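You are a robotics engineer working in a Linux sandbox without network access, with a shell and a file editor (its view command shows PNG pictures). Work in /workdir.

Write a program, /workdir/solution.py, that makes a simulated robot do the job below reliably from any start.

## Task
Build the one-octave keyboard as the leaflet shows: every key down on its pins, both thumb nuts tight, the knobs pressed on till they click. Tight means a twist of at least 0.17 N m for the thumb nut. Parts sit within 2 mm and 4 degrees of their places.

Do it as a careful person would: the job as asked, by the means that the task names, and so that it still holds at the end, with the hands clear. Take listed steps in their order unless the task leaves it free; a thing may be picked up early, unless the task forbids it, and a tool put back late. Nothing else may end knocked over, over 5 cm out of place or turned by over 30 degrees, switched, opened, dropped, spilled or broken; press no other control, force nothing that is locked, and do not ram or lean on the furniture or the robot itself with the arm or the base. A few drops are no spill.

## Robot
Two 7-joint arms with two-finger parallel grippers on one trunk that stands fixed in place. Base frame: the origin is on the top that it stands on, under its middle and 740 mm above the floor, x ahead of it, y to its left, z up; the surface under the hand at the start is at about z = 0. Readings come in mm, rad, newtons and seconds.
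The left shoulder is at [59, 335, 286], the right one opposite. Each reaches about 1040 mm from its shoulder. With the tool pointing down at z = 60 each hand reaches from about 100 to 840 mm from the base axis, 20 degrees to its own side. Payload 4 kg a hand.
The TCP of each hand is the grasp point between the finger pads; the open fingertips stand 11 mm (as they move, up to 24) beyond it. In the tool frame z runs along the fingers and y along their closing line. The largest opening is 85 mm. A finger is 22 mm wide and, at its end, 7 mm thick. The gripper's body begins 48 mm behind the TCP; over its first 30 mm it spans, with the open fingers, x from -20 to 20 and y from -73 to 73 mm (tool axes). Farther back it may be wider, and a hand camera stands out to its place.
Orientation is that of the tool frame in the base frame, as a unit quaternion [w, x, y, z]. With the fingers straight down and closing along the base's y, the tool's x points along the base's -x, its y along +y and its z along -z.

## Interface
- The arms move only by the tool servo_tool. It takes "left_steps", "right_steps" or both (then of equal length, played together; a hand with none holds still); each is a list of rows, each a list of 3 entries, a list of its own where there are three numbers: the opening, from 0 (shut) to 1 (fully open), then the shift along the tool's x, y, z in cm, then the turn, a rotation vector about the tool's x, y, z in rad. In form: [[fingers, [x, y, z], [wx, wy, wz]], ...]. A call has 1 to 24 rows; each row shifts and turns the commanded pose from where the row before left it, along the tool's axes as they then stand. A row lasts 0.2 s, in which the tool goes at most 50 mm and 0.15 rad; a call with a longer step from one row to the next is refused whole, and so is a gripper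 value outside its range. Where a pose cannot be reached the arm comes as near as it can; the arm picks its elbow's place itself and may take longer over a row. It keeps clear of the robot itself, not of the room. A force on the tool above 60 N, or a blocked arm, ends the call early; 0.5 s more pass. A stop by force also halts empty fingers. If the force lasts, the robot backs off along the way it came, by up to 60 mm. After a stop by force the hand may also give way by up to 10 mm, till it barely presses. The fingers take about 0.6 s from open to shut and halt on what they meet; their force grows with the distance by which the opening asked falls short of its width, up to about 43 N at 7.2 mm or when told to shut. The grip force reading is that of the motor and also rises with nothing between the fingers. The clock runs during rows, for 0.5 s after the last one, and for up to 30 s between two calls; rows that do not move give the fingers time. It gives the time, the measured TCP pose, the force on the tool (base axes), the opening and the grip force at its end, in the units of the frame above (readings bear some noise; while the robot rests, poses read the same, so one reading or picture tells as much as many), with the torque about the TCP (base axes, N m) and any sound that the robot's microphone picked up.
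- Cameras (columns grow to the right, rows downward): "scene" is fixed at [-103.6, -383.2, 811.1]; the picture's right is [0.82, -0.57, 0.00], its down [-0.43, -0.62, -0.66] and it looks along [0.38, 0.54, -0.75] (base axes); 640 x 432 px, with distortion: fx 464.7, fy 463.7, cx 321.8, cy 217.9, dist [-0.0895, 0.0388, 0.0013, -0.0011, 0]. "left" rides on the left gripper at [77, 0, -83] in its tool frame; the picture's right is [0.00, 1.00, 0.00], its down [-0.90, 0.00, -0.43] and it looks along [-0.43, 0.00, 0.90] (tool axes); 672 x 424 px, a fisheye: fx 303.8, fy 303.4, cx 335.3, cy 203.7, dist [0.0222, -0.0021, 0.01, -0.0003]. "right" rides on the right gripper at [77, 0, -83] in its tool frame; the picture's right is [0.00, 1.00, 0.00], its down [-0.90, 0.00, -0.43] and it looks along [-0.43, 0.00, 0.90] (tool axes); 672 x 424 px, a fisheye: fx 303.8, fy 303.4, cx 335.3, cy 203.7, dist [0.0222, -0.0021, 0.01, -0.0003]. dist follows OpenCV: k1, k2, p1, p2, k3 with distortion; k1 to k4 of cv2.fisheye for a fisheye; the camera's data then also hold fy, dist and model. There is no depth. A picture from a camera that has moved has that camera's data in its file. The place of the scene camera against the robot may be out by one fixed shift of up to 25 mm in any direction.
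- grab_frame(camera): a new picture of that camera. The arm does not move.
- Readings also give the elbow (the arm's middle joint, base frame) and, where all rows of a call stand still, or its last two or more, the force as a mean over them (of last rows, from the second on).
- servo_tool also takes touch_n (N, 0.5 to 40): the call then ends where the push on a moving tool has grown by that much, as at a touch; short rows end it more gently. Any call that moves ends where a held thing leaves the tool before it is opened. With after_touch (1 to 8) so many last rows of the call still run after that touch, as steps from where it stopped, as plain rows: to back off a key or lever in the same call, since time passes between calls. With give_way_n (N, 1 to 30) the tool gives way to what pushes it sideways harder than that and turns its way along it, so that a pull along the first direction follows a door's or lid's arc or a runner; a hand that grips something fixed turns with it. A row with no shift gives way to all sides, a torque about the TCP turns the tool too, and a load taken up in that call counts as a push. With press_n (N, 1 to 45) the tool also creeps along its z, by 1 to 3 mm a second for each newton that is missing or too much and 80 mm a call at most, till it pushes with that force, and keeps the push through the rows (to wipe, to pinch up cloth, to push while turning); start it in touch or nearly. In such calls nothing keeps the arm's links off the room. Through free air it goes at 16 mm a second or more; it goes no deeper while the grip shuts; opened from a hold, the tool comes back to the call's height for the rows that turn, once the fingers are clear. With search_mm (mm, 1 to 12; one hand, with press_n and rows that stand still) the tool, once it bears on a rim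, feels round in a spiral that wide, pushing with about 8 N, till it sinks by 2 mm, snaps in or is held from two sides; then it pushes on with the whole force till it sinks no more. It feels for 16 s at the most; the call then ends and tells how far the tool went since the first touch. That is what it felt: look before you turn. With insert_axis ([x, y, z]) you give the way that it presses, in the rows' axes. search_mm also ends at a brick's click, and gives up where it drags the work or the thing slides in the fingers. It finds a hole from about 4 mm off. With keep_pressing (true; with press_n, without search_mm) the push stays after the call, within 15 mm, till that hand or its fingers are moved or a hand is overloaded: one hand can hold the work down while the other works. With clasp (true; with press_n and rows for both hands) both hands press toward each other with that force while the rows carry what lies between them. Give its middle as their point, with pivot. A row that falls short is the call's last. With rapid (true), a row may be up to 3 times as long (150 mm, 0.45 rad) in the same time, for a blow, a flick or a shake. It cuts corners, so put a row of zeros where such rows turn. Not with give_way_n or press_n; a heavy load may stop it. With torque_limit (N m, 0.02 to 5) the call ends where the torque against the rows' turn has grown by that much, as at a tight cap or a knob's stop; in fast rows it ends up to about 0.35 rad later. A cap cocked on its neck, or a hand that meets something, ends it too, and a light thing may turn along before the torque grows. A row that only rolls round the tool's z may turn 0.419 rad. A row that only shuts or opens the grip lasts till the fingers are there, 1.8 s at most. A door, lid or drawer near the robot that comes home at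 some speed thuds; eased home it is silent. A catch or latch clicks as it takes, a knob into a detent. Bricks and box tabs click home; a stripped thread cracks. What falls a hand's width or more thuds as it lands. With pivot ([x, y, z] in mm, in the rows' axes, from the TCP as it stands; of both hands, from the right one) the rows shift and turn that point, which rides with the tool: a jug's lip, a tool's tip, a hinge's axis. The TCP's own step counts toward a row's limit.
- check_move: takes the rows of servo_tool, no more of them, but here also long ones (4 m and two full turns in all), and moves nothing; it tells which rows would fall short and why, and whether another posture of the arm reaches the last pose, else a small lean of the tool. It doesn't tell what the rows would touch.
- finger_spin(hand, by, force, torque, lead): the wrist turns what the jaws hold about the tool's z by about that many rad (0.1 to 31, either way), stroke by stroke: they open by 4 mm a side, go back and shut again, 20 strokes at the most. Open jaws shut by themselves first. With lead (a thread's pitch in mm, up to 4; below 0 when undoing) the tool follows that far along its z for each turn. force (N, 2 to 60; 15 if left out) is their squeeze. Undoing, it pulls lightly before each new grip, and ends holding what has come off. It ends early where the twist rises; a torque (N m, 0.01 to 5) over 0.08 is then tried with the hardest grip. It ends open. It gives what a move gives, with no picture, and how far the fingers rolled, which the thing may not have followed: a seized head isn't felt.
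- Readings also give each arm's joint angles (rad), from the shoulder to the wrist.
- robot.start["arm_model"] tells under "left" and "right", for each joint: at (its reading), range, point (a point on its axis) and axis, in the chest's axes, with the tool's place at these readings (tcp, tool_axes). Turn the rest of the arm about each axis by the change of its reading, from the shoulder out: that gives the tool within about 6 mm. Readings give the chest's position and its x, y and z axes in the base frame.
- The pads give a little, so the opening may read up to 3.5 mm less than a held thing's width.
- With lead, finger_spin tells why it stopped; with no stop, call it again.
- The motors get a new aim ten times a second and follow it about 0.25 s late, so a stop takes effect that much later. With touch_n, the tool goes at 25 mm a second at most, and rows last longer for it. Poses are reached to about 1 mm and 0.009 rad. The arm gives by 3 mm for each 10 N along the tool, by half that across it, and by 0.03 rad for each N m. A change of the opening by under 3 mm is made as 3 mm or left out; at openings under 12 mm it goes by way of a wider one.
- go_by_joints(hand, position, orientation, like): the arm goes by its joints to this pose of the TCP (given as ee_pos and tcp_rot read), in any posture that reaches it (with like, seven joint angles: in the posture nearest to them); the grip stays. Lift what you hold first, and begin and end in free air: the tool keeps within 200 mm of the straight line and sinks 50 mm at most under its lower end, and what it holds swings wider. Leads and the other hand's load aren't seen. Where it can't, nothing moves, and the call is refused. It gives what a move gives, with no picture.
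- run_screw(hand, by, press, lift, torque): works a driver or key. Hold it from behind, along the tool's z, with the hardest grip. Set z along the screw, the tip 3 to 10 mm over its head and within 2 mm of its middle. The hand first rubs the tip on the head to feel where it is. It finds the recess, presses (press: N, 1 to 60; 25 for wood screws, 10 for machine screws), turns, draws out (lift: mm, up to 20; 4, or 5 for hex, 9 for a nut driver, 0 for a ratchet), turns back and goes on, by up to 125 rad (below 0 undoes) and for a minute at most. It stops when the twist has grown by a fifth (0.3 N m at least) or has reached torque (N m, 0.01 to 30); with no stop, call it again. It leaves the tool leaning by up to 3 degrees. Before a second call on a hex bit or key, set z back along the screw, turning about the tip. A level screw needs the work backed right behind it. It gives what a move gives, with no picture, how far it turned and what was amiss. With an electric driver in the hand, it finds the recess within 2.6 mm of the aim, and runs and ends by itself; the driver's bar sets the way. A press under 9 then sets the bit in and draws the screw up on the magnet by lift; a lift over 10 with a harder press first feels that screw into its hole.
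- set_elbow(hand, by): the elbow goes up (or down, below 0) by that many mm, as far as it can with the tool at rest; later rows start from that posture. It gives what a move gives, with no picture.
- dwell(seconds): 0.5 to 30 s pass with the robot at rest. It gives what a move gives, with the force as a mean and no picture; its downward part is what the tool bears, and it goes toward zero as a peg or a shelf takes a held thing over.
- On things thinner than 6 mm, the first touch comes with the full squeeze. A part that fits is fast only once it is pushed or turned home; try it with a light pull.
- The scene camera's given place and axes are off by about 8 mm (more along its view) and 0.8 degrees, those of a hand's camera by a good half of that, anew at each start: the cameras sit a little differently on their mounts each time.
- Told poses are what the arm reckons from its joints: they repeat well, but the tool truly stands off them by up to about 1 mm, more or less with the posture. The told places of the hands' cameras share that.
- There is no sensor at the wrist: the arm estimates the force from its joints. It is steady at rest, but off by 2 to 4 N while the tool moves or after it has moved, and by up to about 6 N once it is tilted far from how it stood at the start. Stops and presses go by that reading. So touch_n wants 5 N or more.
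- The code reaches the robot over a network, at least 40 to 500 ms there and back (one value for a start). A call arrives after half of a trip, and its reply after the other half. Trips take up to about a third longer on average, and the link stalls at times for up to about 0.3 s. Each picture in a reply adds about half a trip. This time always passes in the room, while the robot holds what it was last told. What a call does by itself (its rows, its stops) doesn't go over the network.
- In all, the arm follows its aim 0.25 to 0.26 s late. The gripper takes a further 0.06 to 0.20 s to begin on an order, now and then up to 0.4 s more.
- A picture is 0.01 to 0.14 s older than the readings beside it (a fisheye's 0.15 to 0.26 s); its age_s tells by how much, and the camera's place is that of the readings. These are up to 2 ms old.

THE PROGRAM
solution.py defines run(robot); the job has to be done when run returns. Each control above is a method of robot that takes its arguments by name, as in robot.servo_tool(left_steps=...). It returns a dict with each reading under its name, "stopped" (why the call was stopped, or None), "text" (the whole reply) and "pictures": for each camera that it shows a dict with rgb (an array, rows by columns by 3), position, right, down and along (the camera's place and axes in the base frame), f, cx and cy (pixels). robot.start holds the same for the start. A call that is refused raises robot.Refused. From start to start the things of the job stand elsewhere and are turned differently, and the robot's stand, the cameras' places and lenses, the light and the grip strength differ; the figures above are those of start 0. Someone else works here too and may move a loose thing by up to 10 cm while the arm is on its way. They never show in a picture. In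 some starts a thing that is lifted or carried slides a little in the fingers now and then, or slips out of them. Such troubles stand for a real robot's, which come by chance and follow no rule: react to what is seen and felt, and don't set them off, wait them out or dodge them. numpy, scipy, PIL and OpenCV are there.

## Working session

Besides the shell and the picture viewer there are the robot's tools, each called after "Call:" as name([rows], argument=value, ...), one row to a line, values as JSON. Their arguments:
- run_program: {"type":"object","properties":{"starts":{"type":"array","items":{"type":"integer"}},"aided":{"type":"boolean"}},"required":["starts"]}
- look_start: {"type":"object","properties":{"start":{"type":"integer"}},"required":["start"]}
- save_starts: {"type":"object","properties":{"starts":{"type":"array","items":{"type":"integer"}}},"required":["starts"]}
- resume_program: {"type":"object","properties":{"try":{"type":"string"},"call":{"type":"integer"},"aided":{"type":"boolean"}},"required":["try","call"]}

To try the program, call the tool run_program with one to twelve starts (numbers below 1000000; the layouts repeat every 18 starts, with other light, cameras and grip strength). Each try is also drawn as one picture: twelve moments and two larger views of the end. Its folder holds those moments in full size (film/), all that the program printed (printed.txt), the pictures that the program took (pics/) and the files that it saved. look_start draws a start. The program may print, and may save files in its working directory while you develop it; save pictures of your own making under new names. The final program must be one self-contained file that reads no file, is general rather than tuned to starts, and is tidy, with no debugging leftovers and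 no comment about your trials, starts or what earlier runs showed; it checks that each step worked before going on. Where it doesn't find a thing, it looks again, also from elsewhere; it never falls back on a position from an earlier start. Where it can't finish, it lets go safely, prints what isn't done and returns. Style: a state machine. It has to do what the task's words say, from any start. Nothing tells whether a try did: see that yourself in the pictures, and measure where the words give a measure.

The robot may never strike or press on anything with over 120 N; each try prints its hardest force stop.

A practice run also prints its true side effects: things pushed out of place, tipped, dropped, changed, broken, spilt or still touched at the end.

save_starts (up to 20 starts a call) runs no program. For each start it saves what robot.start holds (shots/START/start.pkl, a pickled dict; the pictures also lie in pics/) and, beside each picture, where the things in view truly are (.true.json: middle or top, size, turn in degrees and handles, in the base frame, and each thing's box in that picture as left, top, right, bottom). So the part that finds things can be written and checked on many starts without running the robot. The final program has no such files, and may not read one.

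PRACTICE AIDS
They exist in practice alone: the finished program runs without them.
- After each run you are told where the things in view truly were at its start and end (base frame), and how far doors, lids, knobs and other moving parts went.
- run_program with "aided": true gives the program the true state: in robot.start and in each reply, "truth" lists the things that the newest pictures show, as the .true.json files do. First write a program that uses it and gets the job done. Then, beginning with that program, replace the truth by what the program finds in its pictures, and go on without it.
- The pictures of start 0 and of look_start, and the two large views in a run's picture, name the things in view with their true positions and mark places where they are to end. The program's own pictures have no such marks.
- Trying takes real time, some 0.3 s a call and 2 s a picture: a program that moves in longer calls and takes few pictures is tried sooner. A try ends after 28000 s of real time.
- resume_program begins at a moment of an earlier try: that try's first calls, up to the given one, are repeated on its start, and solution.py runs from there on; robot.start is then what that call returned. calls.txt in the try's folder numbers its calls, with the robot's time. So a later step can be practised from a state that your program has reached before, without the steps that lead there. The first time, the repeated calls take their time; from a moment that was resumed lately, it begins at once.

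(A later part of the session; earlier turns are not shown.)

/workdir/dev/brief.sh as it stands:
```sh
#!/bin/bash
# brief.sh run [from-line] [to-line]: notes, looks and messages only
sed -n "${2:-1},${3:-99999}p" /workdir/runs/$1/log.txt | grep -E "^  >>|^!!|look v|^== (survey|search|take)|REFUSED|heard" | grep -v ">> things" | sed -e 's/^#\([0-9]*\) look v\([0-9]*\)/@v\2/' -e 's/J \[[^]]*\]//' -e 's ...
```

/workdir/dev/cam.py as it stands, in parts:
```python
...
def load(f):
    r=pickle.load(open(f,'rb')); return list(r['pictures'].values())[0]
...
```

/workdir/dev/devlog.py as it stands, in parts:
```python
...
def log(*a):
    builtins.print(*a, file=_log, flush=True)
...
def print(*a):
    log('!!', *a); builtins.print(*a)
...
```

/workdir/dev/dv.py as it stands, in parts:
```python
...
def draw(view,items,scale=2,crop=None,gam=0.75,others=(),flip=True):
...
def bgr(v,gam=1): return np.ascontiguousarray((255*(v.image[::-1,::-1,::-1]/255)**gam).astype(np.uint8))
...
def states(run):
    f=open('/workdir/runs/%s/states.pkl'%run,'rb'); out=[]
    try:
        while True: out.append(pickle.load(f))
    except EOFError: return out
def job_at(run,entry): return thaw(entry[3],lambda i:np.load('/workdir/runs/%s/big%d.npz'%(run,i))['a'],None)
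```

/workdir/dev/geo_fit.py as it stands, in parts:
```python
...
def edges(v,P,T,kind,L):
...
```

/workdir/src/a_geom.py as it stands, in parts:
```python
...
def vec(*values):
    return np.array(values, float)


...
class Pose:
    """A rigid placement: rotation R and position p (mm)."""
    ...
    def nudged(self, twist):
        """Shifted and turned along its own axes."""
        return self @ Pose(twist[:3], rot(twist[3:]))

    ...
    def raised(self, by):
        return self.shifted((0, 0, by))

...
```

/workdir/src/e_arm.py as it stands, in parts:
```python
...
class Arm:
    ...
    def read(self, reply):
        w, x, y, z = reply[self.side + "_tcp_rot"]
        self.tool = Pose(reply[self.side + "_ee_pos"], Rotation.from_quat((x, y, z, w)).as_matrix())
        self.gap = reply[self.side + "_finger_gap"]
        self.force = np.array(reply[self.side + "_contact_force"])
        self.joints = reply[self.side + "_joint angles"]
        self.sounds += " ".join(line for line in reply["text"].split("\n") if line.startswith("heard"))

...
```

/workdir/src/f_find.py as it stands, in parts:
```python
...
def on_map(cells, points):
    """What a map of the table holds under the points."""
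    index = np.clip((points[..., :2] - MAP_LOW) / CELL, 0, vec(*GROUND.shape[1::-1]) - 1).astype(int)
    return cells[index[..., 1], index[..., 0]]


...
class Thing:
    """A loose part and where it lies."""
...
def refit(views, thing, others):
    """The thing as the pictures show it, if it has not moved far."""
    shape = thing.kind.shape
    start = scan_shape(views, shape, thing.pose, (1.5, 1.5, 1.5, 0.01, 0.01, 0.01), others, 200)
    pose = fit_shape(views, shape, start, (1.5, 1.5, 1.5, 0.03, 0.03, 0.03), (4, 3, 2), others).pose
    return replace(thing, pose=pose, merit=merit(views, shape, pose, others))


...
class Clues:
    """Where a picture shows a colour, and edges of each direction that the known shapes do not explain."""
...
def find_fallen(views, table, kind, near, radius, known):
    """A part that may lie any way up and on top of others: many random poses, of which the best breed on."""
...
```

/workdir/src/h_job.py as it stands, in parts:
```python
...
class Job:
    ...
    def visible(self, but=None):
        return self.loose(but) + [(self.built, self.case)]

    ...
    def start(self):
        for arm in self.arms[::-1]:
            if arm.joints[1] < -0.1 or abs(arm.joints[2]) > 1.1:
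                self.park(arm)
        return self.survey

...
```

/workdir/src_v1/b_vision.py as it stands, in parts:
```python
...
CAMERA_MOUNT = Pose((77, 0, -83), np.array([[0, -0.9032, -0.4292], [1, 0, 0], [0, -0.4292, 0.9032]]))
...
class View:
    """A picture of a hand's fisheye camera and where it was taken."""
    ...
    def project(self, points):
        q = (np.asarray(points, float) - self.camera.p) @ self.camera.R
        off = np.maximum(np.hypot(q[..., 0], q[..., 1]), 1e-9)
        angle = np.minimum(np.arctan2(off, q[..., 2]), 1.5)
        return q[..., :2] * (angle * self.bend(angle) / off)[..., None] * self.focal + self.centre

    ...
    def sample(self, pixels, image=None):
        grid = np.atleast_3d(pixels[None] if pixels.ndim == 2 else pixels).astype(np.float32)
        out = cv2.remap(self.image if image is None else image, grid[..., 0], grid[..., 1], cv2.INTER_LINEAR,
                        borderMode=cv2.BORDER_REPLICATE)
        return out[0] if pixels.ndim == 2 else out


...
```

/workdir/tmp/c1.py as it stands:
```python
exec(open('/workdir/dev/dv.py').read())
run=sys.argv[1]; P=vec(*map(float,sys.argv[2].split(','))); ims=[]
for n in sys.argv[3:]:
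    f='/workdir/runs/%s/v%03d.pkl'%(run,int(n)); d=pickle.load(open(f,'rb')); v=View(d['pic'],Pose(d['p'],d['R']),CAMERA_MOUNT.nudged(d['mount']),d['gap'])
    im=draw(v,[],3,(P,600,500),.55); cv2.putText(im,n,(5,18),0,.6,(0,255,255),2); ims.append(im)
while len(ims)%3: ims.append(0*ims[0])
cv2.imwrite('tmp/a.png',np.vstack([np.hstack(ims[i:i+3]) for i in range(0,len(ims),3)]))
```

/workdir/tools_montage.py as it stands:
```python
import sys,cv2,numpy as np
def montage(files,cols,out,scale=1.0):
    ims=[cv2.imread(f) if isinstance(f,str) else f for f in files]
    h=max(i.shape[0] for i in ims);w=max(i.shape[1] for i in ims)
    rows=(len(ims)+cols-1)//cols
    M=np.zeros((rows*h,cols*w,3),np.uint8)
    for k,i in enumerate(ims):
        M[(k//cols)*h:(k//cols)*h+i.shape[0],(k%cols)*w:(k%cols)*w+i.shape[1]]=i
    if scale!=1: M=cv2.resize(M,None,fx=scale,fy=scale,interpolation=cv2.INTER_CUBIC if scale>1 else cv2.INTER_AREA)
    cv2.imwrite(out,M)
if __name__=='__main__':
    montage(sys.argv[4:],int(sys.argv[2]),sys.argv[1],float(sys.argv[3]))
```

```bash
cd /workdir && W=200 dev/brief.sh 013_start1 | tail -n +4; echo; W=200 dev/brief.sh 013_start3 | tail -n +4 | head -12; grep -m1 -B8 REFUSED runs/013_start3/log.txt | cut -c1-330; echo;  W=200 dev/brief.sh 013_start7 | tail -n +4 | grep -v "inserted\|>> case"
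```

```text
== take_stock (0 done)
 >> chosen white key C left <white key0 [387.72 -84.22 -0.21] yaw 115.2 up [-0. 0. 1.] m0.81> grip [-3. 15. 33.] lean [-0. 0.] open 31 rel 0 cost 0.23
@v016  >> seen <white key0 [387.65 -84.64 0.31] yaw 115.5 up [-0. 0. 1.] m0.83> [-0.34 0.24 0.52 -0.01 -0.04 4.83]
!! white key C: it slipped from the fingers
== search (0 done)
@v017 @v018 @v019  >> searched <white key0 [382.96 -27.63 47.04] yaw 139.0 up [-0.96 -0.22 0.18] m0.63> 2 True
 >> chosen white key C left <white key0 [382.96 -27.63 47.04] yaw 139.0 up [-0.96 -0.22 0.18] m0.63> grip [-15. 42. 8.] lean [ 0.16 -1.01] open 30 rel 0 cost 6.41 -> [ 295.66 -107.66 64. ] yaw -135.0 
@v020  >> seen <white key0 [382.96 -27.91 47. ] yaw 138.5 up [-0.96 -0.22 0.16] m0.58> [-0.03 0.25 -0.14 3.64 22.48 -1.91]
@v021  >> held [-0.3 -0.13 -0.02 -0.12 0.08 3.08] 0.90 0.26
!! white key C: set down, to be gripped anew
 >> chosen white key C left <white key0 [ 269.03 -238.48 0.17] yaw -94.4 up [ 0. -0. 1.] m0.63> grip [ 0. -38. 33.] lean [-0. 0.] open 36 rel 3 cost 0.96
@v022  >> seen <white key0 [ 269.05 -238.87 0.41] yaw -94.3 up [0. 0. 1.] m0.80> [ 0.39 0.05 0.23 0.27 -0.14 0.97]
@v023  >> held [-0.08 -0.02 0.06 5.58 -0.21 1.95] 0.92 0.79
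 >> case [ 0.41 -0.04 -0.01 0.1 -0.03 -0.57] 0.79 410
 >> inserted 3.07 [-0.52 -0.08 0. 3.03 4.31 2.02] [0.2 2.2 0.7]
 >> pressed 9 -0.37 [-1. 0.7 2.1] 
@v024  >> checked [ 0.01 0. 1.06 -12.87 1.14 -1.1 ] 0.83
== survey (1 done)
@v025 @v026 @v027 @v028 @v029 @v030 @v031 @v032 @v033 @v034 == take_stock (1 done)

== take_stock (0 done)
 >> chosen white key C right <white key0 [ 322.26 -124.77 0.27] yaw -93.9 up [ 0. -0. 1.] m0.72> grip [-3. 15. 33.] lean [ 0. -0.] open 31 rel 0 cost 0.59
@v016  >> seen <white key0 [ 322.29 -124.89 0.52] yaw -93.9 up [ 0. -0. 1.] m0.81> [ 0.11 0.04 0.24 -0.01 -0.01 -1. ]
!! white key C: it slipped from the fingers
== search (0 done)
@v017 @v018 @v019  >> searched <white key0 [ 322.4 -205.16 17.12] yaw -34.7 up [ 0.01 -0. -1. ] m0.62> 2 False
#94 go_by_joints REFUSED it found no way there; nothing moved
!! white key C: the robot refused: it found no way there; nothing moved
== survey (0 done)
#97 go_by_joints REFUSED it found no way there; nothing moved
!! white key C: the robot refused: it found no way there; nothing moved
== survey (0 done)
#85 look v017
#87 r 14 rows  t=150.5 [334.8, -126.2, 116.9] F [0.2, 1.8, 1.7] gap 85.1/0 J [ 1.2  0.4  0.7  2.1  2.7 -0.7 -2.1] 
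#88 look v018
#90 r 14 rows  t=155.2 [328.9, -113.3, 147.1] F [-1.9, -0.3, -0.1] gap 85.1/0 J [ 1.6  1.   1.8  2.1  2.1 -1.4 -3.1] 
#91 look v019
  >> searched <white key0 [ 322.4  -205.16   17.12] yaw -34.7 up [ 0.01 -0.   -1.  ] m0.62> 2 False
== choose (0 done) real 875 cpu 86
#93 r 18 rows  t=171.7 [182.7, -647.0, 300.2] F [-0.6, 1.1, 0.1] gap 85.1/0 J [-0.2  0.8  2.   1.8  2.4 -1.7 -3. ] 
#94 go_by_joints REFUSED it found no way there; nothing moved

== take_stock (0 done)
!! white key C: not to be seen
== search (0 done)
@v016 @v017 @v018  >> searched <white key0 [171.32 -6.64 -0.57] yaw 178.3 up [0.01 0.01 1. ] m0.52> 0 False
 >> chosen white key C left <white key0 [171.32 -6.64 -0.57] yaw 178.3 up [0.01 0.01 1. ] m0.52> grip [-3. 30. 33.] lean [0.01 0.01] open 31 rel 0 cost 3.22
@v019  >> seen <white key1 [171.71 -6.69 -0.16] yaw 178.4 up [0.01 0.01 1. ] m0.59> [-0.38 0.04 0.41 -0.23 -0.03 1.11]
!! white key C: not as it was seen before
== survey (0 done)
@v020 @v021 @v022 @v023 @v024 @v025 @v026 @v027 @v028 @v029 == take_stock (0 done)
 >> chosen white key C right <white key0 [ 401.87 -184.56 0.79] yaw 94.0 up [-0. -0. 1.] m0.68> grip [-3. -3. 33.] lean [0. 0.] open 31 rel 3 cost 0.69
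@v030  >> seen <white key0 [ 402.48 -184.36 0.62] yaw 93.9 up [-0. -0. 1.] m0.84> [ 0.16 -0.62 -0.17 0.02 -0.02 -0.37]
#119 r 1 rows t=201.1 [390.5, -132.8, 142.4] F [0.7, 0.6, 0.9] gap 36.7/0 ['heard: thud']
!! white key C: it slipped from the fingers
== search (0 done)
@v031 @v032 @v033  >> searched <white key0 [ 391.8 -155.38 9.73] yaw 133.1 up [-1. -0.06 0.06] m0.62> 2 False
 >> chosen white key C left <white key0 [ 391.8 -155.38 9.73] yaw 133.1 up [-1. -0.06 0.06] m0.62> grip [-18. 17. 8.] lean [-0.06 0.85] open 30 rel 0 cost 6.77 -> [ 374.34 -142.34 64. ] yaw 45.0 up [0
@v034  >> seen <white key0 [ 390.82 -156.64 10.74] yaw 134.4 up [-1. -0.05 0.07] m0.37> [ -1.11 1.52 -0.09 -3. -10.49 18.06]
@v035  >> held [-0.66 0.52 -0.13 7.95 -0.18 -7.33] 0.86 0.47
!! white key C: set down, to be gripped anew
 >> chosen white key C right <white key0 [ 374.34 -142.34 64. ] yaw 45.0 up [0. 1. 0.] m1.00> grip [-3. 17. 27.] lean [ 0. -0.79] open 31 rel 0 cost 2.79 -> [ 380. -148. 0.] yaw 45.0 up [0. 0. 1.] lea
@v036  >> seen <white key0 [ 375.69 -140.69 64.21] yaw 46.5 up [0.01 1. 0. ] m0.49> [ 2.12 0.21 -0.22 -2.47 19.19 6.29]
@v037  >> held [ 0.07 -0.15 -0.19 -2.21 0.15 3.59] 0.87 0.69
!! white key C: set down, to be gripped anew
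 >> chosen white key C right <white key0 [ 380. -148. 0.] yaw 45.0 up [0. 0. 1.] m1.00> grip [-3. 15. 33.] lean [0. 0.] open 31 rel 0 cost 0.34
@v038  >> seen <white key0 [ 379.79 -147.64 0.01] yaw 44.9 up [-0. 0. 1.] m0.83> [ 0.1 0.4 0.01 0.23 0.02 -1.92]
@v039  >> held [-0.03 0.05 -0.28 8.98 -0. -1.11] 1.00 0.86
 >> pressed 9 -0.41 [0.1 0.2 2.6] 
@v040  >> checked [0.2 0.08 0.5 2.2 4.03 1.98] 0.77
== survey (1 done)
@v041 @v042 @v043 @v044 @v045 @v046 @v047 @v048 @v049 @v050 == take_stock (1 done)
!! white key D: not to be seen
== search (1 done)
@v051 @v052 @v053  >> searched <white key1 [317.85 218.91 -0.05] yaw -96.8 up [-0. 0. 1.] m0.80> 0 False
 >> chosen white key D right <white key1 [317.85 218.91 -0.05] yaw -96.8 up [-0. 0. 1.] m0.80> grip [ 0. 32. 35.] lean [-0.36 -0.25] open 29 rel 3 cost 18.08
@v054  >> seen <white key1 [317.75 219.32 -0.74] yaw -96.7 up [-0. 0.01 1. ] m0.77> [-0.4 -0.15 -0.69 0.45 0.12 1.72]
!! white key D: it slipped from the fingers
== search (1 done)
@v055 @v056 @v057  >> searched <white key1 [369.66 91.45 46. ] yaw -105.6 up [1. 0.01 0.03] m0.50> 2 True
 >> chosen white key D left <white key1 [369.66 91.45 46. ] yaw -105.6 up [1. 0.01 0.03] m0.50> grip [ 15. -32. 8.] lean [-0.03 -0.52] open 30 rel 0 cost 6.54 -> [ 382. -162. 64.] yaw 180.0 up [0. 1. 
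@v058  >> seen <white key1 [371.8 91.05 48.59] yaw -108.9 up [1. 0.06 0.03] m0.31> [ 2.57 2.19 0.25 -7.17 3.14 -50.87]
@v059  >> held [-1.26 0.66 -0.06 0.59 -0.05 18.95] 0.77 0.56
!! white key D: set down, to be gripped anew
 >> chosen white key D right <white key1 [ 382. -162. 64.] yaw 180.0 up [0. 1. 0.] m1.00> grip [ 0. 17. 27.] lean [ 0. -0.79] open 25 rel 0 cost 2.53 -> [ 382. -154. 0.] yaw 180.0 up [0. 0. 1.] lean [
@v060  >> seen <white key1 [ 383.66 -163.22 63.61] yaw 179.6 up [0. 1. 0.01] m0.72> [-1.66 -0.39 -1.22 -9.14 -8.8 1.76]
@v061  >> held [-0.03 0.12 0.4 -0.36 -0.12 -1.35] 0.78 0.61
!! white key D: set down, to be gripped anew
 >> chosen white key D right <white key1 [ 382. -154. 0.] yaw 180.0 up [0. 0. 1.] m1.00> grip [ 0. 15. 33.] lean [0. 0.] open 25 rel 2 cost 0.20
@v062  >> seen <white key1 [ 382.3 -153.86 0.16] yaw 179.8 up [-0. 0. 1.] m0.78> [-0.3 -0.14 0.16 0. 0.01 -2.93]
@v063  >> held [-0.04 0.33 -0.3 9.08 -0.01 -0.86] 0.98 0.79
@v064  >> held [ 0.04 -0.02 0.08 -4.49 0.08 1.34] 0.99 0.81
 >> pressed 9 7.43 [ 0.7 1. -1.1] 
 >> pressed 18 7.03 [0.4 0.6 0.8] 
!! white key D: does not sit right
== search (1 done)
@v065 @v066 @v067  >> searched <white key1 [172.78 139.28 37.56] yaw -1.1 up [-0.71 0.47 0.51] m0.25> 2 True
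== survey (1 done)
@v068 @v069 @v070 @v071 @v072 @v073 @v074 @v075 @v076 @v077 == take_stock (1 done)
!! white key D: not to be seen
== search (1 done)
@v078 @v079 @v080  >> searched <white key1 [308.71 370.89 -0.83] yaw -102.1 up [ 0.01 -0.01 1. ] m0.60> 0 False
 >> chosen white key D left <white key1 [308.71 370.89 -0.83] yaw -102.1 up [ 0.01 -0.01 1. ] m0.60> grip [ -0. -40. 35.] lean [ 0.01 -0.26] open 36 rel 7 cost 9.10
@v081  >> seen <white key2 [308.47 370.81 -0.79] yaw -102.2 up [ 0.01 -0. 1. ] m0.81> [ 0.13 -0.21 0.04 0.19 -0.04 -1.98]
!! white key D: not as it was seen before
== survey (1 done)
@v082 @v083 @v084 @v085 @v086 @v087 @v088 @v089 @v090 @v091 == take_stock (1 done)
!! white key D: not to be seen
== search (1 done)
@v092 @v093 @v094  >> searched <white key1 [324.22 284.06 -1. ] yaw -86.4 up [ 0.01 -0. 1. ] m0.83> 0 False
 >> chosen white key D left <white key1 [324.22 284.06 -1. ] yaw -86.4 up [ 0.01 -0. 1. ] m0.83> grip [-0. 13. 35.] lean [ 0.21 -0.25] open 27 rel 3 cost 17.47
@v095  >> seen <white key1 [323.89 284.45 -0.94] yaw -86.5 up [ 0.01 -0. 1. ] m0.80> [-0.4 -0.3 0.06 0.07 0.5 -0.79]
@v096  >> held [ 0.03 1.82 3.1 -11.18 0.31 -0.57] 0.68 0.53
@v097  >> held [ -0.1 -2.8 -0.04 -116.77 -0.04 -0.18] 0.94 0.70
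@v098  >> held [ -0.05 -1.62 1.3 -120.66 -0.1 -1. ] 0.85 0.64
@v099  >> held [ -0. -1.54 1.81 -106.39 0.02 0.89] 0.79 0.45
@v100  >> held [-0.08 -0.52 0.18 -3.96 -0.11 0.77] 0.87 0.64
!! white key D: does not go on its pins
!! white key D: set down, to be gripped anew
== survey (1 done)
@v101 @v102 @v103 @v104 @v105 @v106 @v107 @v108 @v109 @v110 == take_stock (1 done)
!! white key D: not to be seen
!! Not done: white key D, black key C#, panel, left thumb nut, pitch knob
```

```bash
cd /workdir && W=200 dev/brief.sh 013_start8 | tail -n +4 | grep -v "inserted\|>> case\|^== survey\|take_stock\|out of reach"; for s in 6 11; do W=200 dev/brief.sh 013_start$s | grep -B2 -A6 "slipped"; done
```

```text
 >> chosen white key C right <white key0 [ 384.91 -343.14 0.4 ] yaw 180.0 up [-0. -0. 1.] m0.63> grip [-3. 15. 33.] lean [0. 0.] open 31 rel 0 cost 0.66
@v016  >> seen <white key0 [ 384.86 -341.82 0.86] yaw 179.9 up [-0. -0. 1.] m0.83> [ 0.05 -1.32 0.46 0.09 0.01 -0.5 ]
!! white key C: it slipped from the fingers
== search (0 done)
@v017 @v018 @v019  >> searched <white key0 [ 333.29 -189.91 1.2 ] yaw -105.7 up [0.02 0. 1. ] m0.70> 0 False
 >> chosen white key C right <white key0 [ 333.29 -189.91 1.2 ] yaw -105.7 up [0.02 0. 1. ] m0.70> grip [-3. 15. 33.] lean [-0.02 -0. ] open 31 rel 0 cost 0.33
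@v020  >> seen <white key0 [ 332.8 -190.28 1.07] yaw -105.6 up [ 0.02 -0. 1. ] m0.79> [ 0.49 -0.38 -0.15 -0.38 -0.02 1.67]
@v021  >> held [-0.04 0.25 -0.41 6.45 0.05 -2.95] 0.99 0.78
 >> pressed 9 -0.22 [1. 0.3 0.1] 
@v022  >> checked [ -0.07 0.14 2.54 -16.55 -3.48 -5.56] 0.76
!! white key C: does not sit right
== search (0 done)
@v023 @v024 @v025  >> searched <white key0 [269.09 41.91 18.28] yaw -93.7 up [0.04 0. 1. ] m0.71> 0 True
!! white key D: not to be seen
== search (1 done)
@v036 @v037 @v038  >> searched <white key1 [202.81 110.69 1.01] yaw -89.1 up [ 0. -0. 1.] m0.73> 0 False
 >> chosen white key D right <white key1 [202.81 110.69 1.01] yaw -89.1 up [ 0. -0. 1.] m0.73> grip [ 0. -1. 35.] lean [ 0.19 -0.25] open 27 rel 3 cost 19.49
@v039  >> seen <white key1 [202.38 110.39 0.93] yaw -89.0 up [ 0. -0. 1.] m0.70> [ 0.29 -0.44 -0.08 0.18 0.04 2.38]
!! white key D: it slipped from the fingers
== search (1 done)
@v040 @v041 @v042  >> searched <white key1 [297.49 15.91 40.49] yaw -92.8 up [ 0.98 0.21 -0. ] m0.52> 2 True
 >> chosen white key D right <white key1 [297.49 15.91 40.49] yaw -92.8 up [ 0.98 0.21 -0. ] m0.52> grip [15. 13. 8.] lean [ 0. -0.32] open 24 rel 0 cost 9.05 -> [370. 106. 64.] yaw -90.0 up [0. 1. 0.
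@v043  >> seen <white key1 [299.5 16.02 42.27] yaw -94.1 up [0.97 0.22 0.02] m0.09> [ 1.34 2.32 -0.2 -9.28 26.02 -19.7 ]
!! white key D: no longer where it was
== search (1 done)
@v044 @v045 @v046  >> searched <white key1 [297.43 15.92 40.24] yaw -92.9 up [ 0.98 0.21 -0.01] m0.51> 2 True
 >> chosen white key D right <white key1 [297.43 15.92 40.24] yaw -92.9 up [ 0.98 0.21 -0.01] m0.51> grip [15. 13. 8.] lean [ 0.01 -0.32] open 30 rel 0 cost 9.19 -> [370. 106. 64.] yaw -90.0 up [0. 1.
@v047  >> seen <white key1 [302.08 15.52 44.46] yaw -93.9 up [ 0.97 0.23 -0.01] m0.21> [ 3.18 5.3 -1.16 5.5 3.34 -23.67]
!! white key D: no longer where it was
== search (1 done)
@v048 @v049 @v050  >> searched <white key1 [297.38 15.95 40.18] yaw -92.8 up [ 0.98 0.2 -0. ] m0.51> 2 True
 >> chosen white key D right <white key1 [297.38 15.95 40.18] yaw -92.8 up [ 0.98 0.2 -0. ] m0.51> grip [15. 13. 8.] lean [ 0. -0.32] open 30 rel 0 cost 9.18 -> [370. 106. 64.] yaw -90.0 up [0. 1. 0.]
@v051  >> seen <white key1 [301.63 15.64 44.31] yaw -94.0 up [0.97 0.23 0.01] m0.18> [ 3.2 4.9 -0.98 1.86 16.38 -26.84]
!! white key D: no longer where it was
== search (1 done)
@v052 @v053 @v054  >> searched <white key1 [297.42 15.91 40.48] yaw -93.1 up [ 0.98 0.21 -0.01] m0.51> 2 True
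 >> chosen white key D right <white key1 [297.42 15.91 40.48] yaw -93.1 up [ 0.98 0.21 -0.01] m0.51> grip [15. 13. 8.] lean [ 0.01 -0.31] open 30 rel 0 cost 9.17 -> [370. 106. 64.] yaw -90.0 up [0. 1.
@v055  >> seen <white key1 [301.62 15.57 44.2 ] yaw -94.0 up [ 0.97 0.23 -0.01] m0.13> [ 2.78 4.78 -1.03 2.42 4.36 -20.08]
!! white key D: no longer where it was
== search (1 done)
@v056 @v057 @v058  >> searched <white key1 [297.51 15.84 40.75] yaw -93.0 up [ 0.98 0.21 -0.01] m0.52> 2 True
 >> chosen white key D right <white key1 [297.51 15.84 40.75] yaw -93.0 up [ 0.98 0.21 -0.01] m0.52> grip [12. 17. 8.] lean [ 0.01 -0.58] open 30 rel 0 cost 8.82 -> [367.66 100.34 64. ] yaw -135.0 up 
@v059  >> seen <white key1 [300.63 15.79 42.19] yaw -94.5 up [ 0.98 0.22 -0.04] m0.22> [ 0.76 3.3 -0.56 -12.11 -32.41 -7.19]
!! white key D: no longer where it was
== search (1 done)
@v060 @v061 @v062  >> searched <white key1 [297.52 15.85 41.01] yaw -93.3 up [ 0.98 0.21 -0.01] m0.50> 2 True
 >> chosen white key D right <white key1 [297.52 15.85 41.01] yaw -93.3 up [ 0.98 0.21 -0.01] m0.50> grip [12. 17. 8.] lean [ 0.01 -0.57] open 30 rel 0 cost 8.76 -> [367.66 100.34 64. ] yaw -135.0 up 
@v063  >> seen <white key1 [300.77 15.85 42.76] yaw -94.7 up [ 0.98 0.22 -0.04] m0.32> [ 1.02 3.5 -0.54 -11.61 -26.19 -7.02]
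@v064  >> held [-0.88 0.43 -0.17 -1.22 -0.05 -2.65] 0.72 0.26
!! white key D: set down, to be gripped anew
 >> chosen white key D right <white key1 [367.66 100.34 64. ] yaw -135.0 up [0. 1. 0.] m1.00> grip [ 0. 42. 27.] lean [ 0. -0.79] open 25 rel 0 cost 2.58 -> [ 430. -214. 0.] yaw 180.0 up [0. 0. 1.] le
@v065  >> seen <white key1 [367.23 100.98 64.55] yaw -134.8 up [-0. 1. -0.01] m0.66> [-0.15 0.55 0.75 13.25 5.82 -2.31]
@v066  >> held [ 0.27 -0.28 -0.21 -4.14 0.34 2.01] 0.87 0.66
!! white key D: set down, to be gripped anew
 >> chosen white key D right <white key1 [ 430. -214. 0.] yaw 180.0 up [0. 0. 1.] m1.00> grip [ 0. 15. 33.] lean [0. 0.] open 25 rel 2 cost 0.25
@v067  >> seen <white key1 [ 430.9 -213.76 0.75] yaw 179.7 up [-0. -0. 1.] m0.80> [-0.9 -0.24 0.75 -0.15 0. -4.64]
@v068  >> held [-0.04 0.08 0.08 3.69 -0.08 -0.33] 1.00 0.82
 >> pressed 9 -0.05 [ 0.9 -1.1 -0.9] 
@v069  >> checked [-0.05 0.47 1.33 10.91 -0.99 0.03] 0.66
 >> chosen black key C# right <black key [ 53.61 140.66 0.05] yaw -28.4 up [-0. 0. 1.] m0.56> grip [ 0. -6. 44.] lean [-0. 0.] open 24 rel 0 cost 0.06
@v070  >> seen <black key [ 53.6 141.21 0.15] yaw -28.5 up [-0. 0. 1.] m0.63> [-0.27 0.48 0.1 -0.01 0.01 -1.83]
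!! black key C#: it slipped from the fingers
== search (2 done)
@v071 @v072 @v073  >> searched <black key [200.16 106.76 5.65] yaw -86.9 up [1. 0. 0.05] m0.51> 1 False
 >> chosen black key C# right <black key [200.16 106.76 5.65] yaw -86.9 up [1. 0. 0.05] m0.51> grip [13. 0. 18.] lean [ 0. -0.47] open 85 rel 0 cost 53.30 -> [-32. 180. 0.] yaw 0.0 up [0. 0. 1.] lean 
@v074  >> seen <black key [199.93 107.16 5.75] yaw -87.1 up [ 1. -0. 0.03] m0.64> [ 0.07 -0.21 0.42 -10.34 -20.67 7.17]
@v075  >> held [ 0.77 0.07 0.24 0.86 -29.1 1.54] 0.98 0.74
!! black key C#: set down, to be gripped anew
 >> chosen black key C# right <black key [-32. 180. 0.] yaw 0.0 up [0. 0. 1.] m1.00> grip [ 0. -6. 44.] lean [0. 0.] open 24 rel 0 cost 0.09
@v076  >> seen <black key [-32.26 179.93 -0.03] yaw -0.5 up [-0. 0. 1.] m0.67> [-0.26 -0.07 -0.03 0.04 0.05 -9.07]
@v077  >> held [ 0.03 -0.67 0.29 -1.65 0.12 0.16] 0.78 0.53
 >> pressed 9 -0.64 [ 1.9 -1.2 0.5] 
@v078  >> checked [ 0.27 -0.01 0.89 -1.69 -11.39 -2.39] 0.52
 >> chosen panel right <panel [439.25 24.88 17.47] yaw -90.7 up [0. 0. 1.] m0.63> grip [24. 0. 21.] lean [ 0. -0.] open 66 rel 0 cost 24.73
@v079  >> seen <panel [438.86 26.26 17.53] yaw -90.6 up [0. 0. 1.] m0.72> [-1.37 -0.4 0.06 0.07 0.06 1.87]
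!! panel: it slipped from the fingers
== search (3 done)
@v080 @v081 @v082  >> searched <panel [411.01 1.1 21.76] yaw -97.4 up [ 0.02 -0.21 -0.98] m0.76> 9 True
!! Not done: panel, left thumb nut, pitch knob
@v053  >> seen <black key [572.44 303.45 0.63] yaw -150.5 up [-0. -0. 1.] m0.46> [ -0.33 0.06 0. -0.07 0.01 -12.49]
#398 l 24 rows t=685.6 [438.4, 179.5, 203.9] F [2.0, 1.0, -0.8] gap 0.0/18 ['heard: thud', 'stopped in row 19 (left hand): the held thing left the tool; the commanded pose is now the measured one']
!! black key G#: it slipped from the fingers
== search (11 done)
@v054 @v055 @v056  >> searched <black key [443.83 220.12 -0.17] yaw -130.9 up [0.01 0.01 1. ] m0.70> 0 False
 >> chosen black key G# left <black key [443.83 220.12 -0.17] yaw -130.9 up [0.01 0.01 1. ] m0.70> grip [ 0. -6. 44.] lean [0.01 0.01] open 24 rel 3 cost 0.30
@v057  >> seen <black key [444.11 219.76 -0.13] yaw -130.8 up [0.01 0.01 1. ] m0.60> [ 0.09 0.45 0.04 -0.04 -0.01 1.37]
@v058  >> held [ 0.04 -0.06 -0.24 -3.03 0.37 0.74] 0.79 0.48
 >> case [ 0.49 -0. 0.22 0.05 -0.27 -0.35] 0.79 955
 >> chosen white key C' right <white key3 [308.85 186.8 -0.33] yaw -90.3 up [-0. 0. 1.] m0.68> grip [ 0. 15. 33.] lean [-0. 0.] open 36 rel 7 cost 0.62
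@v038  >> seen <white key3 [308.89 186.73 0.14] yaw -90.5 up [-0. -0. 1.] m0.84> [ 0.07 0.04 0.47 -0.26 -0. -3.39]
!! white key C': it slipped from the fingers
== search (7 done)
@v039 @v040 @v041  >> searched <white key3 [309.45 184.54 0.03] yaw -92.5 up [0.01 0. 1. ] m0.81> 0 False
 >> chosen white key C' right <white key3 [309.45 184.54 0.03] yaw -92.5 up [0.01 0. 1. ] m0.81> grip [ 0. 15. 33.] lean [0.01 0. ] open 36 rel 7 cost 0.55
@v042  >> seen <white key3 [309.62 184.54 0.41] yaw -92.5 up [0.01 0. 1. ] m0.82> [ 0. 0.17 0.39 -0.4 0. -0.15]
@v043  >> held [ 0.03 0.18 -0.44 -7.43 0.12 1.24] 0.93 0.80
 >> case [-0.07 -0.01 0.07 -0.11 0.44 4.35] 0.85 1044
```

```bash
cd /workdir && sed -n '/== carry/,/REFUSED/p' runs/013_start3/log.txt | head -32 | cut -c1-200; for s in 0 1 6 7 8 10 11; do echo $s $(grep -c go_by runs/013_start$s/log.txt) $(grep -c REFUSED runs/013_start$s/log.txt) $(grep -c " check " runs/013_start$s/log.txt); done; python - <<'EOF'
import re,numpy as np
for s in (0,1,6,7,8,10,11):
    J={'l':[],'r':[]}
    for l in open('/workdir/runs/013_start%d/log.txt'%s):
        m=re.match(r'#\d+ ([lr]) .* J \[([^\]]*)\]',l)
        if m: J[m[1]].append([float(x) for x in m[2].split()])
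    for k in J: a=np.array(J[k]); print(s,k,a.min(0),a.max(0))
import pickle
st=pickle.load(open('/workdir/shots/0/start.pkl','rb'))
print(st['arm_model']['right'])
EOF
```

```text
== carry (0 done) real 827 cpu 78
#76 r 3 rows  t=129.0 [323.0, -108.5, 123.5] F [0.7, 0.0, -0.5] gap 16.8/33 J [ 0.1  0.5 -0.9  2.1  0.6  0.8 -1.2] 
#77 r 7 rows  t=132.2 [322.8, -108.1, 142.8] F [-2.3, -0.5, 2.8] gap 16.8/33 J [ 1.4  0.5 -0.   2.4  1.4  0.9 -2.7] 
#78 r 1 rows  t=133.6 [323.0, -108.2, 142.9] F [-2.2, -0.4, 3.3] gap 36.8/0 J [ 1.4  0.5 -0.   2.4  1.4  0.9 -2.7] 
#79 r 1 rows  t=135.2 [323.0, -108.2, 142.8] F [-2.2, -0.4, 3.3] gap 0.0/26 J [ 1.4  0.5 -0.   2.4  1.4  0.9 -2.7] 
== dropped (0 done) real 838 cpu 78
#80 r 3 rows  t=136.6 [280.9, -101.1, 177.6] F [-0.9, -0.9, 4.2] gap 0.0/26 J [ 1.5  0.4 -0.1  2.4  1.1  1.  -2.5] 
!! white key C: it slipped from the fingers
== search (0 done) real 840 cpu 78
#82 r 3 rows  t=138.9 [281.0, -101.2, 177.5] F [-1.0, -1.0, 4.3] gap 0.0/27 J [ 1.5  0.4 -0.1  2.4  1.1  1.  -2.5] 
#84 r 23 rows  t=145.4 [348.0, -120.7, 147.6] F [-2.1, 0.9, 0.9] gap 85.1/0 J [ 0.8  0.3  0.2  2.   3.1 -0.8 -0.9] 
#85 look v017
#87 r 14 rows  t=150.5 [334.8, -126.2, 116.9] F [0.2, 1.8, 1.7] gap 85.1/0 J [ 1.2  0.4  0.7  2.1  2.7 -0.7 -2.1] 
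#88 look v018
#90 r 14 rows  t=155.2 [328.9, -113.3, 147.1] F [-1.9, -0.3, -0.1] gap 85.1/0 J [ 1.6  1.   1.8  2.1  2.1 -1.4 -3.1] 
#91 look v019
  >> searched <white key0 [ 322.4  -205.16   17.12] yaw -34.7 up [ 0.01 -0.   -1.  ] m0.62> 2 False
== choose (0 done) real 875 cpu 86
#93 r 18 rows  t=171.7 [182.7, -647.0, 300.2] F [-0.6, 1.1, 0.1] gap 85.1/0 J [-0.2  0.8  2.   1.8  2.4 -1.7 -3. ] 
#94 go_by_joints REFUSED it found no way there; nothing moved
0 7 0 5
1 3 0 1
6 3 1 19
7 7 0 5
8 25 0 3
10 4 0 19
11 3 0 13
0 l [-2.4 -1.1 -2.2  0.6 -1.1  0.3 -1.3] [1.5 1.2 1.2 2.2 1.7 2.  2.9]
0 r [-3.  -1.2 -3.   1.1 -0.9  0.6 -2.1] [1.4 1.2 1.5 2.3 0.7 1.8 3.1]
1 l [-1.2 -0.9 -0.7  0.6 -0.4  0.3 -0.8] [1.6 1.4 1.2 2.4 0.8 2.  3. ]
1 r [-1.4 -0.6 -1.   1.1 -0.3  0.8 -1.6] [1.4 0.7 1.5 2.1 0.6 1.7 2.9]
6 l [-0.9 -0.2 -0.6  0.6 -0.2  0.5 -1. ] [1.2 1.2 0.6 2.2 0.5 1.6 2.9]
6 r [-2.3 -0.4 -1.4  0.8 -0.8 -1.8 -3.1] [1.8 1.3 2.  2.5 2.7 1.7 2.8]
7 l [-1.3 -0.9 -0.9  0.4 -0.5  0.  -2.6] [1.8 1.4 1.7 2.5 1.2 1.9 3. ]
7 r [-2.1 -0.6 -1.9  0.4 -0.2  0.3 -2.6] [1.8 1.3 1.5 2.2 1.  1.8 3. ]
8 l [-1.7 -0.3 -1.2  1.1 -0.2  0.8 -1.1] [1.1 0.7 1.7 2.1 0.6 1.7 2.9]
8 r [-1.6 -0.1 -1.7  1.  -0.4 -0.6 -1.5] [1.8 1.4 1.4 2.5 1.1 1.8 2.9]
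10 l [-2.  -1.3 -2.6  0.8 -1.   0.4 -1.2] [1.1 1.1 0.1 2.2 1.  1.7 2.9]
10 r [-2.3 -0.4 -1.5  0.5 -0.8  0.2 -3.1] [1.2 1.2 1.6 2.3 0.7 1.7 2.8]
11 l [-2.3 -0.2 -1.7  0.5 -0.4 -0.  -1. ] [1.7 1.3 0.8 2.4 0.7 1.8 2.9]
11 r [-2.2 -0.4 -1.4  1.1 -0.2  0.4 -1.4] [1.2 1.1 1.5 2.4 0.8 1.7 3. ]
{'at': [0.08674, 0.37123, -0.61279, 1.39818, 0.21223, 1.43798, 2.44538], 'range': [[-3.05433, 3.05433], [-2.19911, 2.19911], [-3.05433, 3.05433], [0.03491, 2.53073], [-3.05433, 3.05433], [-2.04204, 2.04204], [-3.05433, 3.05433]], 'point': [[60.0, -330.0, -128.3], [60.5, -335.4, 0.0], [137.1, -335.1, 196.1], [209.2, -323.6, 393.5], [364.0, -186.3, 367.2], [444.5, -118.9, 353.2], [444.4, -118.8, 185.7]], 'axis': [[0.0, 0.0, 1.0], [-0.0867, 0.9962, 0.0], [-0.3614, -0.0314, -0.9319], [-0.6049, 0.7685, 0.2087], [-0.7611, -0.635, 0.1323], [-0.6406, 0.7679, -0.0002], [-0.0002, 0.0001, 1.0]], 'slides': [False, False, False, False, False, False, False], 'tcp': [444.5, -118.8, 43.7], 'tool_axes': [[-1.0, 0.001, -0.0002], [0.001, 1.0, -0.0001], [0.0002, -0.0001, -1.0]]}
```

```bash
cd /workdir && python - <<'EOF'
import re,numpy as np
L=open('/workdir/runs/013_start6/log.txt').read().split('\n')
for i,l in enumerate(L):
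    m=re.match(r'#\d+ r .* J \[([^\]]*)\]',l)
    if m and float(m[1].split()[5])<0: break
for l in L[i-10:i+14]: print(re.sub(r'F \[[^\]]*\]','',l)[:260])
EOF
grep -h " check " runs/013_start{6,10,11}/log.txt | sed -e 's/^#[0-9]* check //' -e 's/[0-9.]\+/N/g' | cut -c1-140 | sort | uniq -c | sort -rn | head -20
```

```text
#609 r 1 rows  t=1415.9 [392.8, -22.3, 95.3]  gap 0.0/18 J [ 0.9  0.6  0.2  1.8 -0.2  0.8 -1.8] 
== check (17 done) real 3043 cpu 149
#610 r 1 rows  t=1417.0 [392.7, -21.9, 131.8]  gap 0.0/18 J [ 0.9  0.5  0.2  1.8 -0.2  0.9 -1.8] 
#611 r 5 rows  t=1419.4 [392.9, -21.8, 131.4]  gap 40.0/0 J [ 0.9  0.5  0.2  1.8 -0.2  0.9 -1.8] 
#612 look v077
  >> checked [-0.09  0.26  0.34 -0.03 -0.02 -0.02] 0.74
== accept (17 done) real 3047 cpu 149
== choose (18 done) real 3047 cpu 149
  >> chosen level knob right <knob [ 511.82 -151.29    0.51] yaw -0.0 up [-0.  0.  1.] m0.51> grip [-9. -5. 29.] lean [-0.    0.75] open 34 rel 0 cost 4.44
== approach (18 done) real 3051 cpu 151
#615 r 20 rows  t=1427.5 [492.0, -167.5, 69.5]  gap 34.0/0 J [ 0.8  0.9  0.9  2.5  0.8 -1.1 -0.6] 
#616 look v078
  >> seen <knob [ 510.88 -151.04    0.27] yaw 0.0 up [0. 0. 1.] m0.68> [-0.94  0.25 -0.24  0.02 -0.05  0.  ]
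== grip (18 done) real 3057 cpu 151
#617 r 2 rows {'touch_n': 9} t=1430.4 [490.1, -162.9, 44.0]  gap 34.0/0 J [ 0.8  1.   0.8  2.5  0.7 -1.2 -0.6] 
#618 r 2 rows {'touch_n': 9} t=1432.2 [500.4, -157.0, 31.1]  gap 34.0/0 J [ 0.8  1.   0.8  2.5  0.6 -1.2 -0.6] 
#619 r 2 rows {'touch_n': 9} t=1433.5 [501.3, -156.6, 29.8]  gap 34.0/0 J [ 0.8  1.   0.8  2.5  0.6 -1.2 -0.6] 
#620 r 2 rows {'touch_n': 9} t=1434.8 [502.6, -156.2, 28.9]  gap 34.0/0 J [ 0.8  1.   0.8  2.5  0.6 -1.2 -0.6] 
#621 r 2 rows {'touch_n': 9} t=1436.1 [501.4, -156.4, 29.2]  gap 34.0/0 J [ 0.8  1.   0.8  2.5  0.6 -1.2 -0.6] 
#622 r 1 rows  t=1437.6 [501.2, -156.5, 29.0]  gap 20.0/23 J [ 0.8  1.   0.8  2.5  0.6 -1.2 -0.6] 
== carry (18 done) real 3065 cpu 151
#624 r 14 rows  t=1441.9 [394.9, -78.6, 100.9]  gap 20.0/23 J [ 0.7  0.7  0.8  2.4  1.5 -1.2 -0.4] 
#625 r 3 rows {'touch_n': 9} t=1443.5 [394.3, -78.3, 95.4]  gap 20.0/23 J [ 0.7  0.7  0.8  2.4  1.5 -1.2 -0.4] 
== align (18 done) real 3074 cpu 151
     51 == check (N done) real N cpu N
```

```bash
cd /workdir && python tmp/c1.py 013_start7 345,10,25 62 65 66 >/dev/null; python - <<'EOF'
exec(open('/workdir/dev/dv.py').read())
ims=[]
for run,n,P in (('013_start7',62,(382,-170,16)),('013_start7',38,(390,-160,16)),('013_start7',65,(323,92,35)),('013_start7',66,(323,92,35)),('013_start8',43,(297,16,40)),('013_start8',41,(297,16,40))):
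    d=pickle.load(open('/workdir/runs/%s/v%03d.pkl'%(run,n),'rb')); v=View(d['pic'],Pose(d['p'],d['R']),CAMERA_MOUNT.nudged(d['mount']),d['gap'])
    im=draw(v,[],2,(vec(*P),600,600),.7); cv2.putText(im,str(n),(5,18),0,.6,(0,255,255),2); ims.append(im)
cv2.imwrite('tmp/a.png',np.vstack([np.hstack(ims[i:i+3]) for i in range(0,len(ims),3)]))
EOF
```

```text
(no output)
```

View /workdir/tmp/a.png

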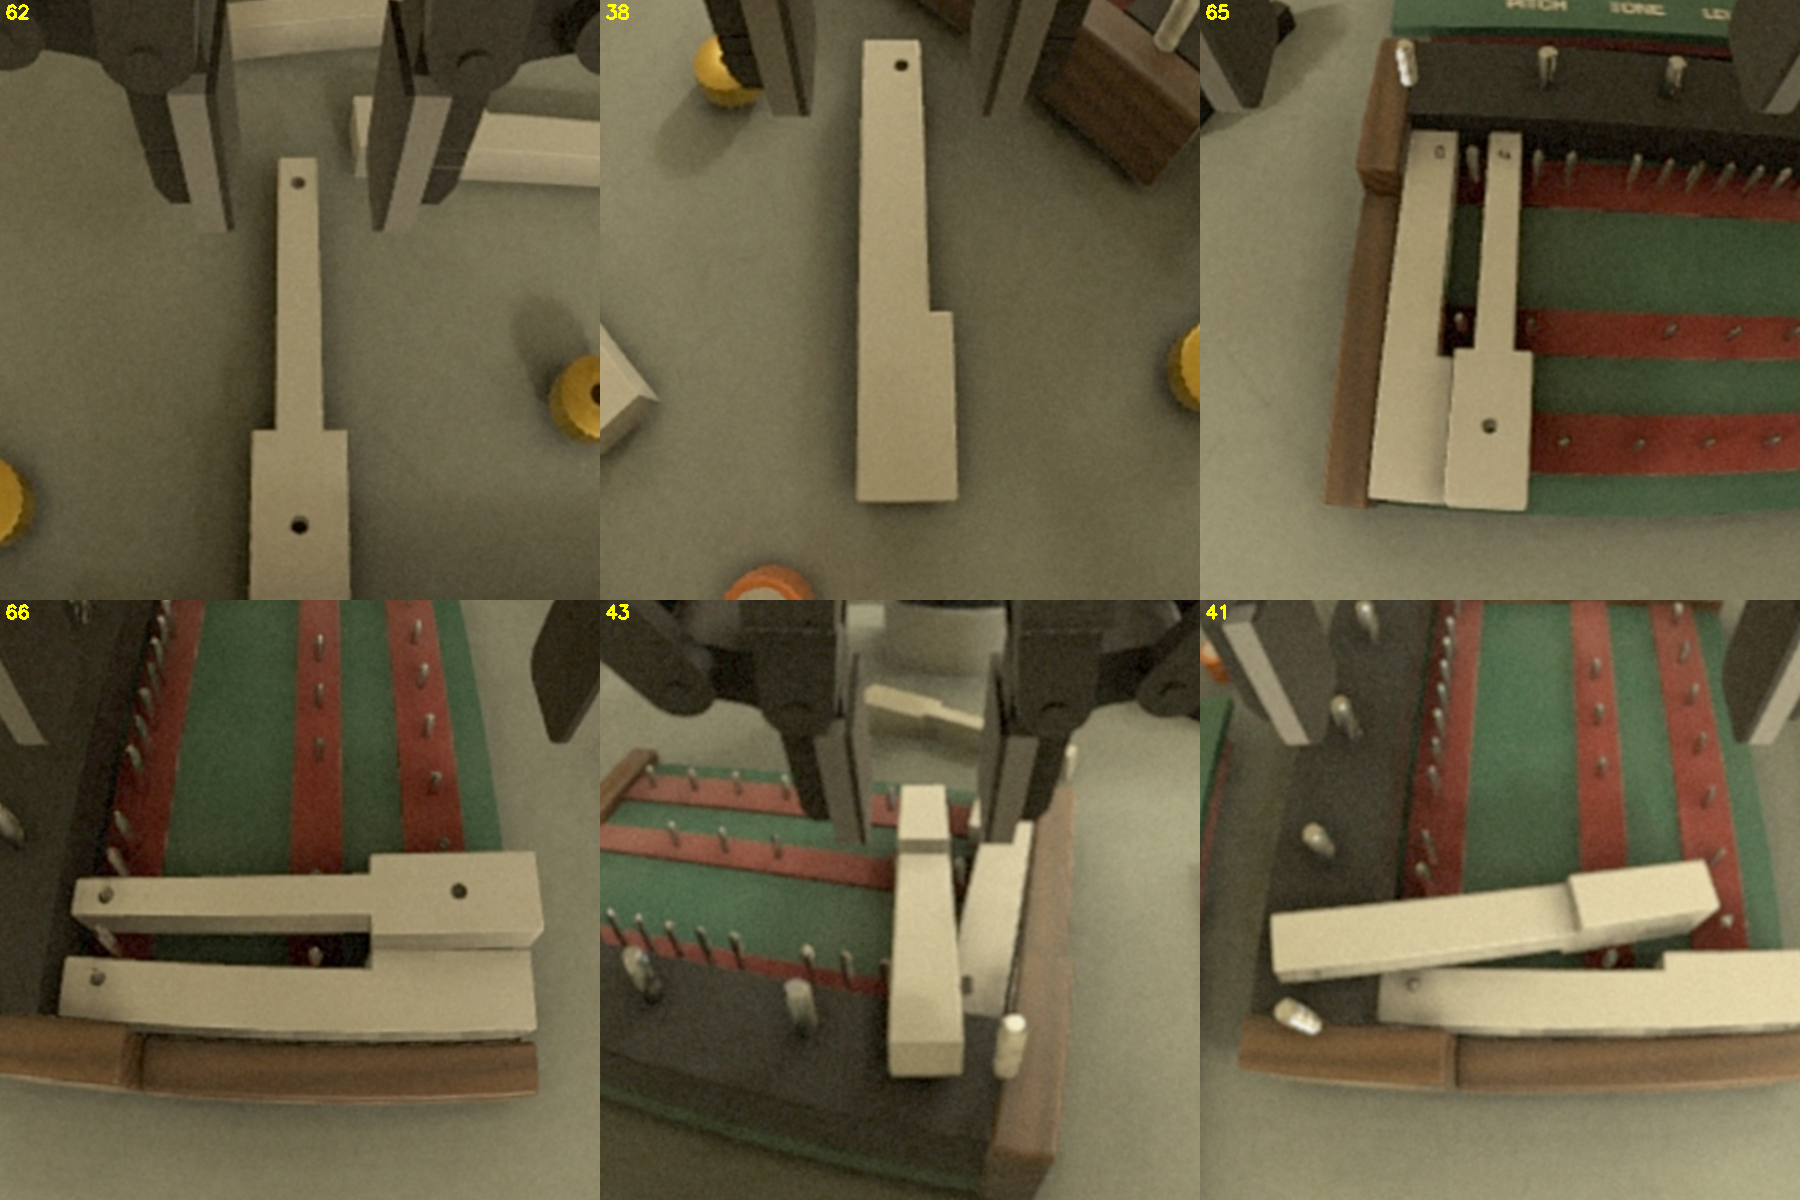

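```bash
cd /workdir && cat > tmp/ff.py <<'EOF'
exec(open('/workdir/dev/dv.py').read())
def vw(run,n):
    d=pickle.load(open('/workdir/runs/%s/v%03d.pkl'%(run,n),'rb')); return View(d['pic'],Pose(d['p'],d['R']),CAMERA_MOUNT.nudged(d['mount']),d['gap'])
def cases(run):
    S=states(run)
    for a,b in zip(S,S[1:]):
        if a[2]=='search': yield job_at(run,a),[vw(run,n) for n in range(a[1],b[1])],a[1]
if __name__=='__main__':
  run=sys.argv[1]
  for job,V,n in cases(run):
    if n==int(sys.argv[2]):
        kind=D_KEY
        print(job.lost.p,len(job.things),[(t.kind.name,t.pose.p) for t in job.things])
        print('table',on_map(job.table,job.lost.p))
        for v in V:
            print(v.sample(v.project(job.lost(vec(0,-30,24))[None]),v.tones), v.sample(v.project(job.lost(vec(-60,-30,-17))[None]),v.tones))
        t=refit(V,Thing(kind,job.lost.raised(8)),job.visible()); print(t.pose.p,t.merit)
        f=find_fallen(V,job.table,kind,job.lost,140,job.visible()); print(f.pose.p,f.pose.R[2],f.merit)
        ims=[]
        for v in V:
            c=Clues(v,'white',on_map(job.table,job.lost.p),job.visible()); ims.append(np.vstack([bgr(v),(255*np.dstack([c.colour,c.edges.max(0),c.edges.max(0)])[::-1,::-1]).astype(np.uint8)]))
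        cv2.imwrite('tmp/a.png',np.hstack(ims))
EOF
python tmp/ff.py 013_start7 65
```

```text
[322.036  92.503  17.259] 5 [('panel', array([479.876,  29.555,  17.38 ])), ('white key', array([ 379.726, -296.014,   -0.402])), ('thumb nut', array([ 300.418, -142.509,   -0.263])), ('knob', array([ 422.138, -235.767,    0.474])), ('black key', array([464.706, 310.032,  -1.289]))]
table [ 0.054 -0.306  4.652]
[[ 0.136 -0.394  4.776  1.   ]] [[ 0.062 -0.373  4.246  1.   ]]
[[ 0.117 -0.37   4.751  1.   ]] [[ 0.058 -0.374  4.293  1.   ]]
[[ 0.125 -0.363  4.859  1.   ]] [[ 0.062 -0.314  4.38   1.   ]]
[321.821  92.865  24.591] 0.7632573841673321
[173.935 125.097  28.686] [-0.694  0.101 -0.712] 0.22108387188159628
```

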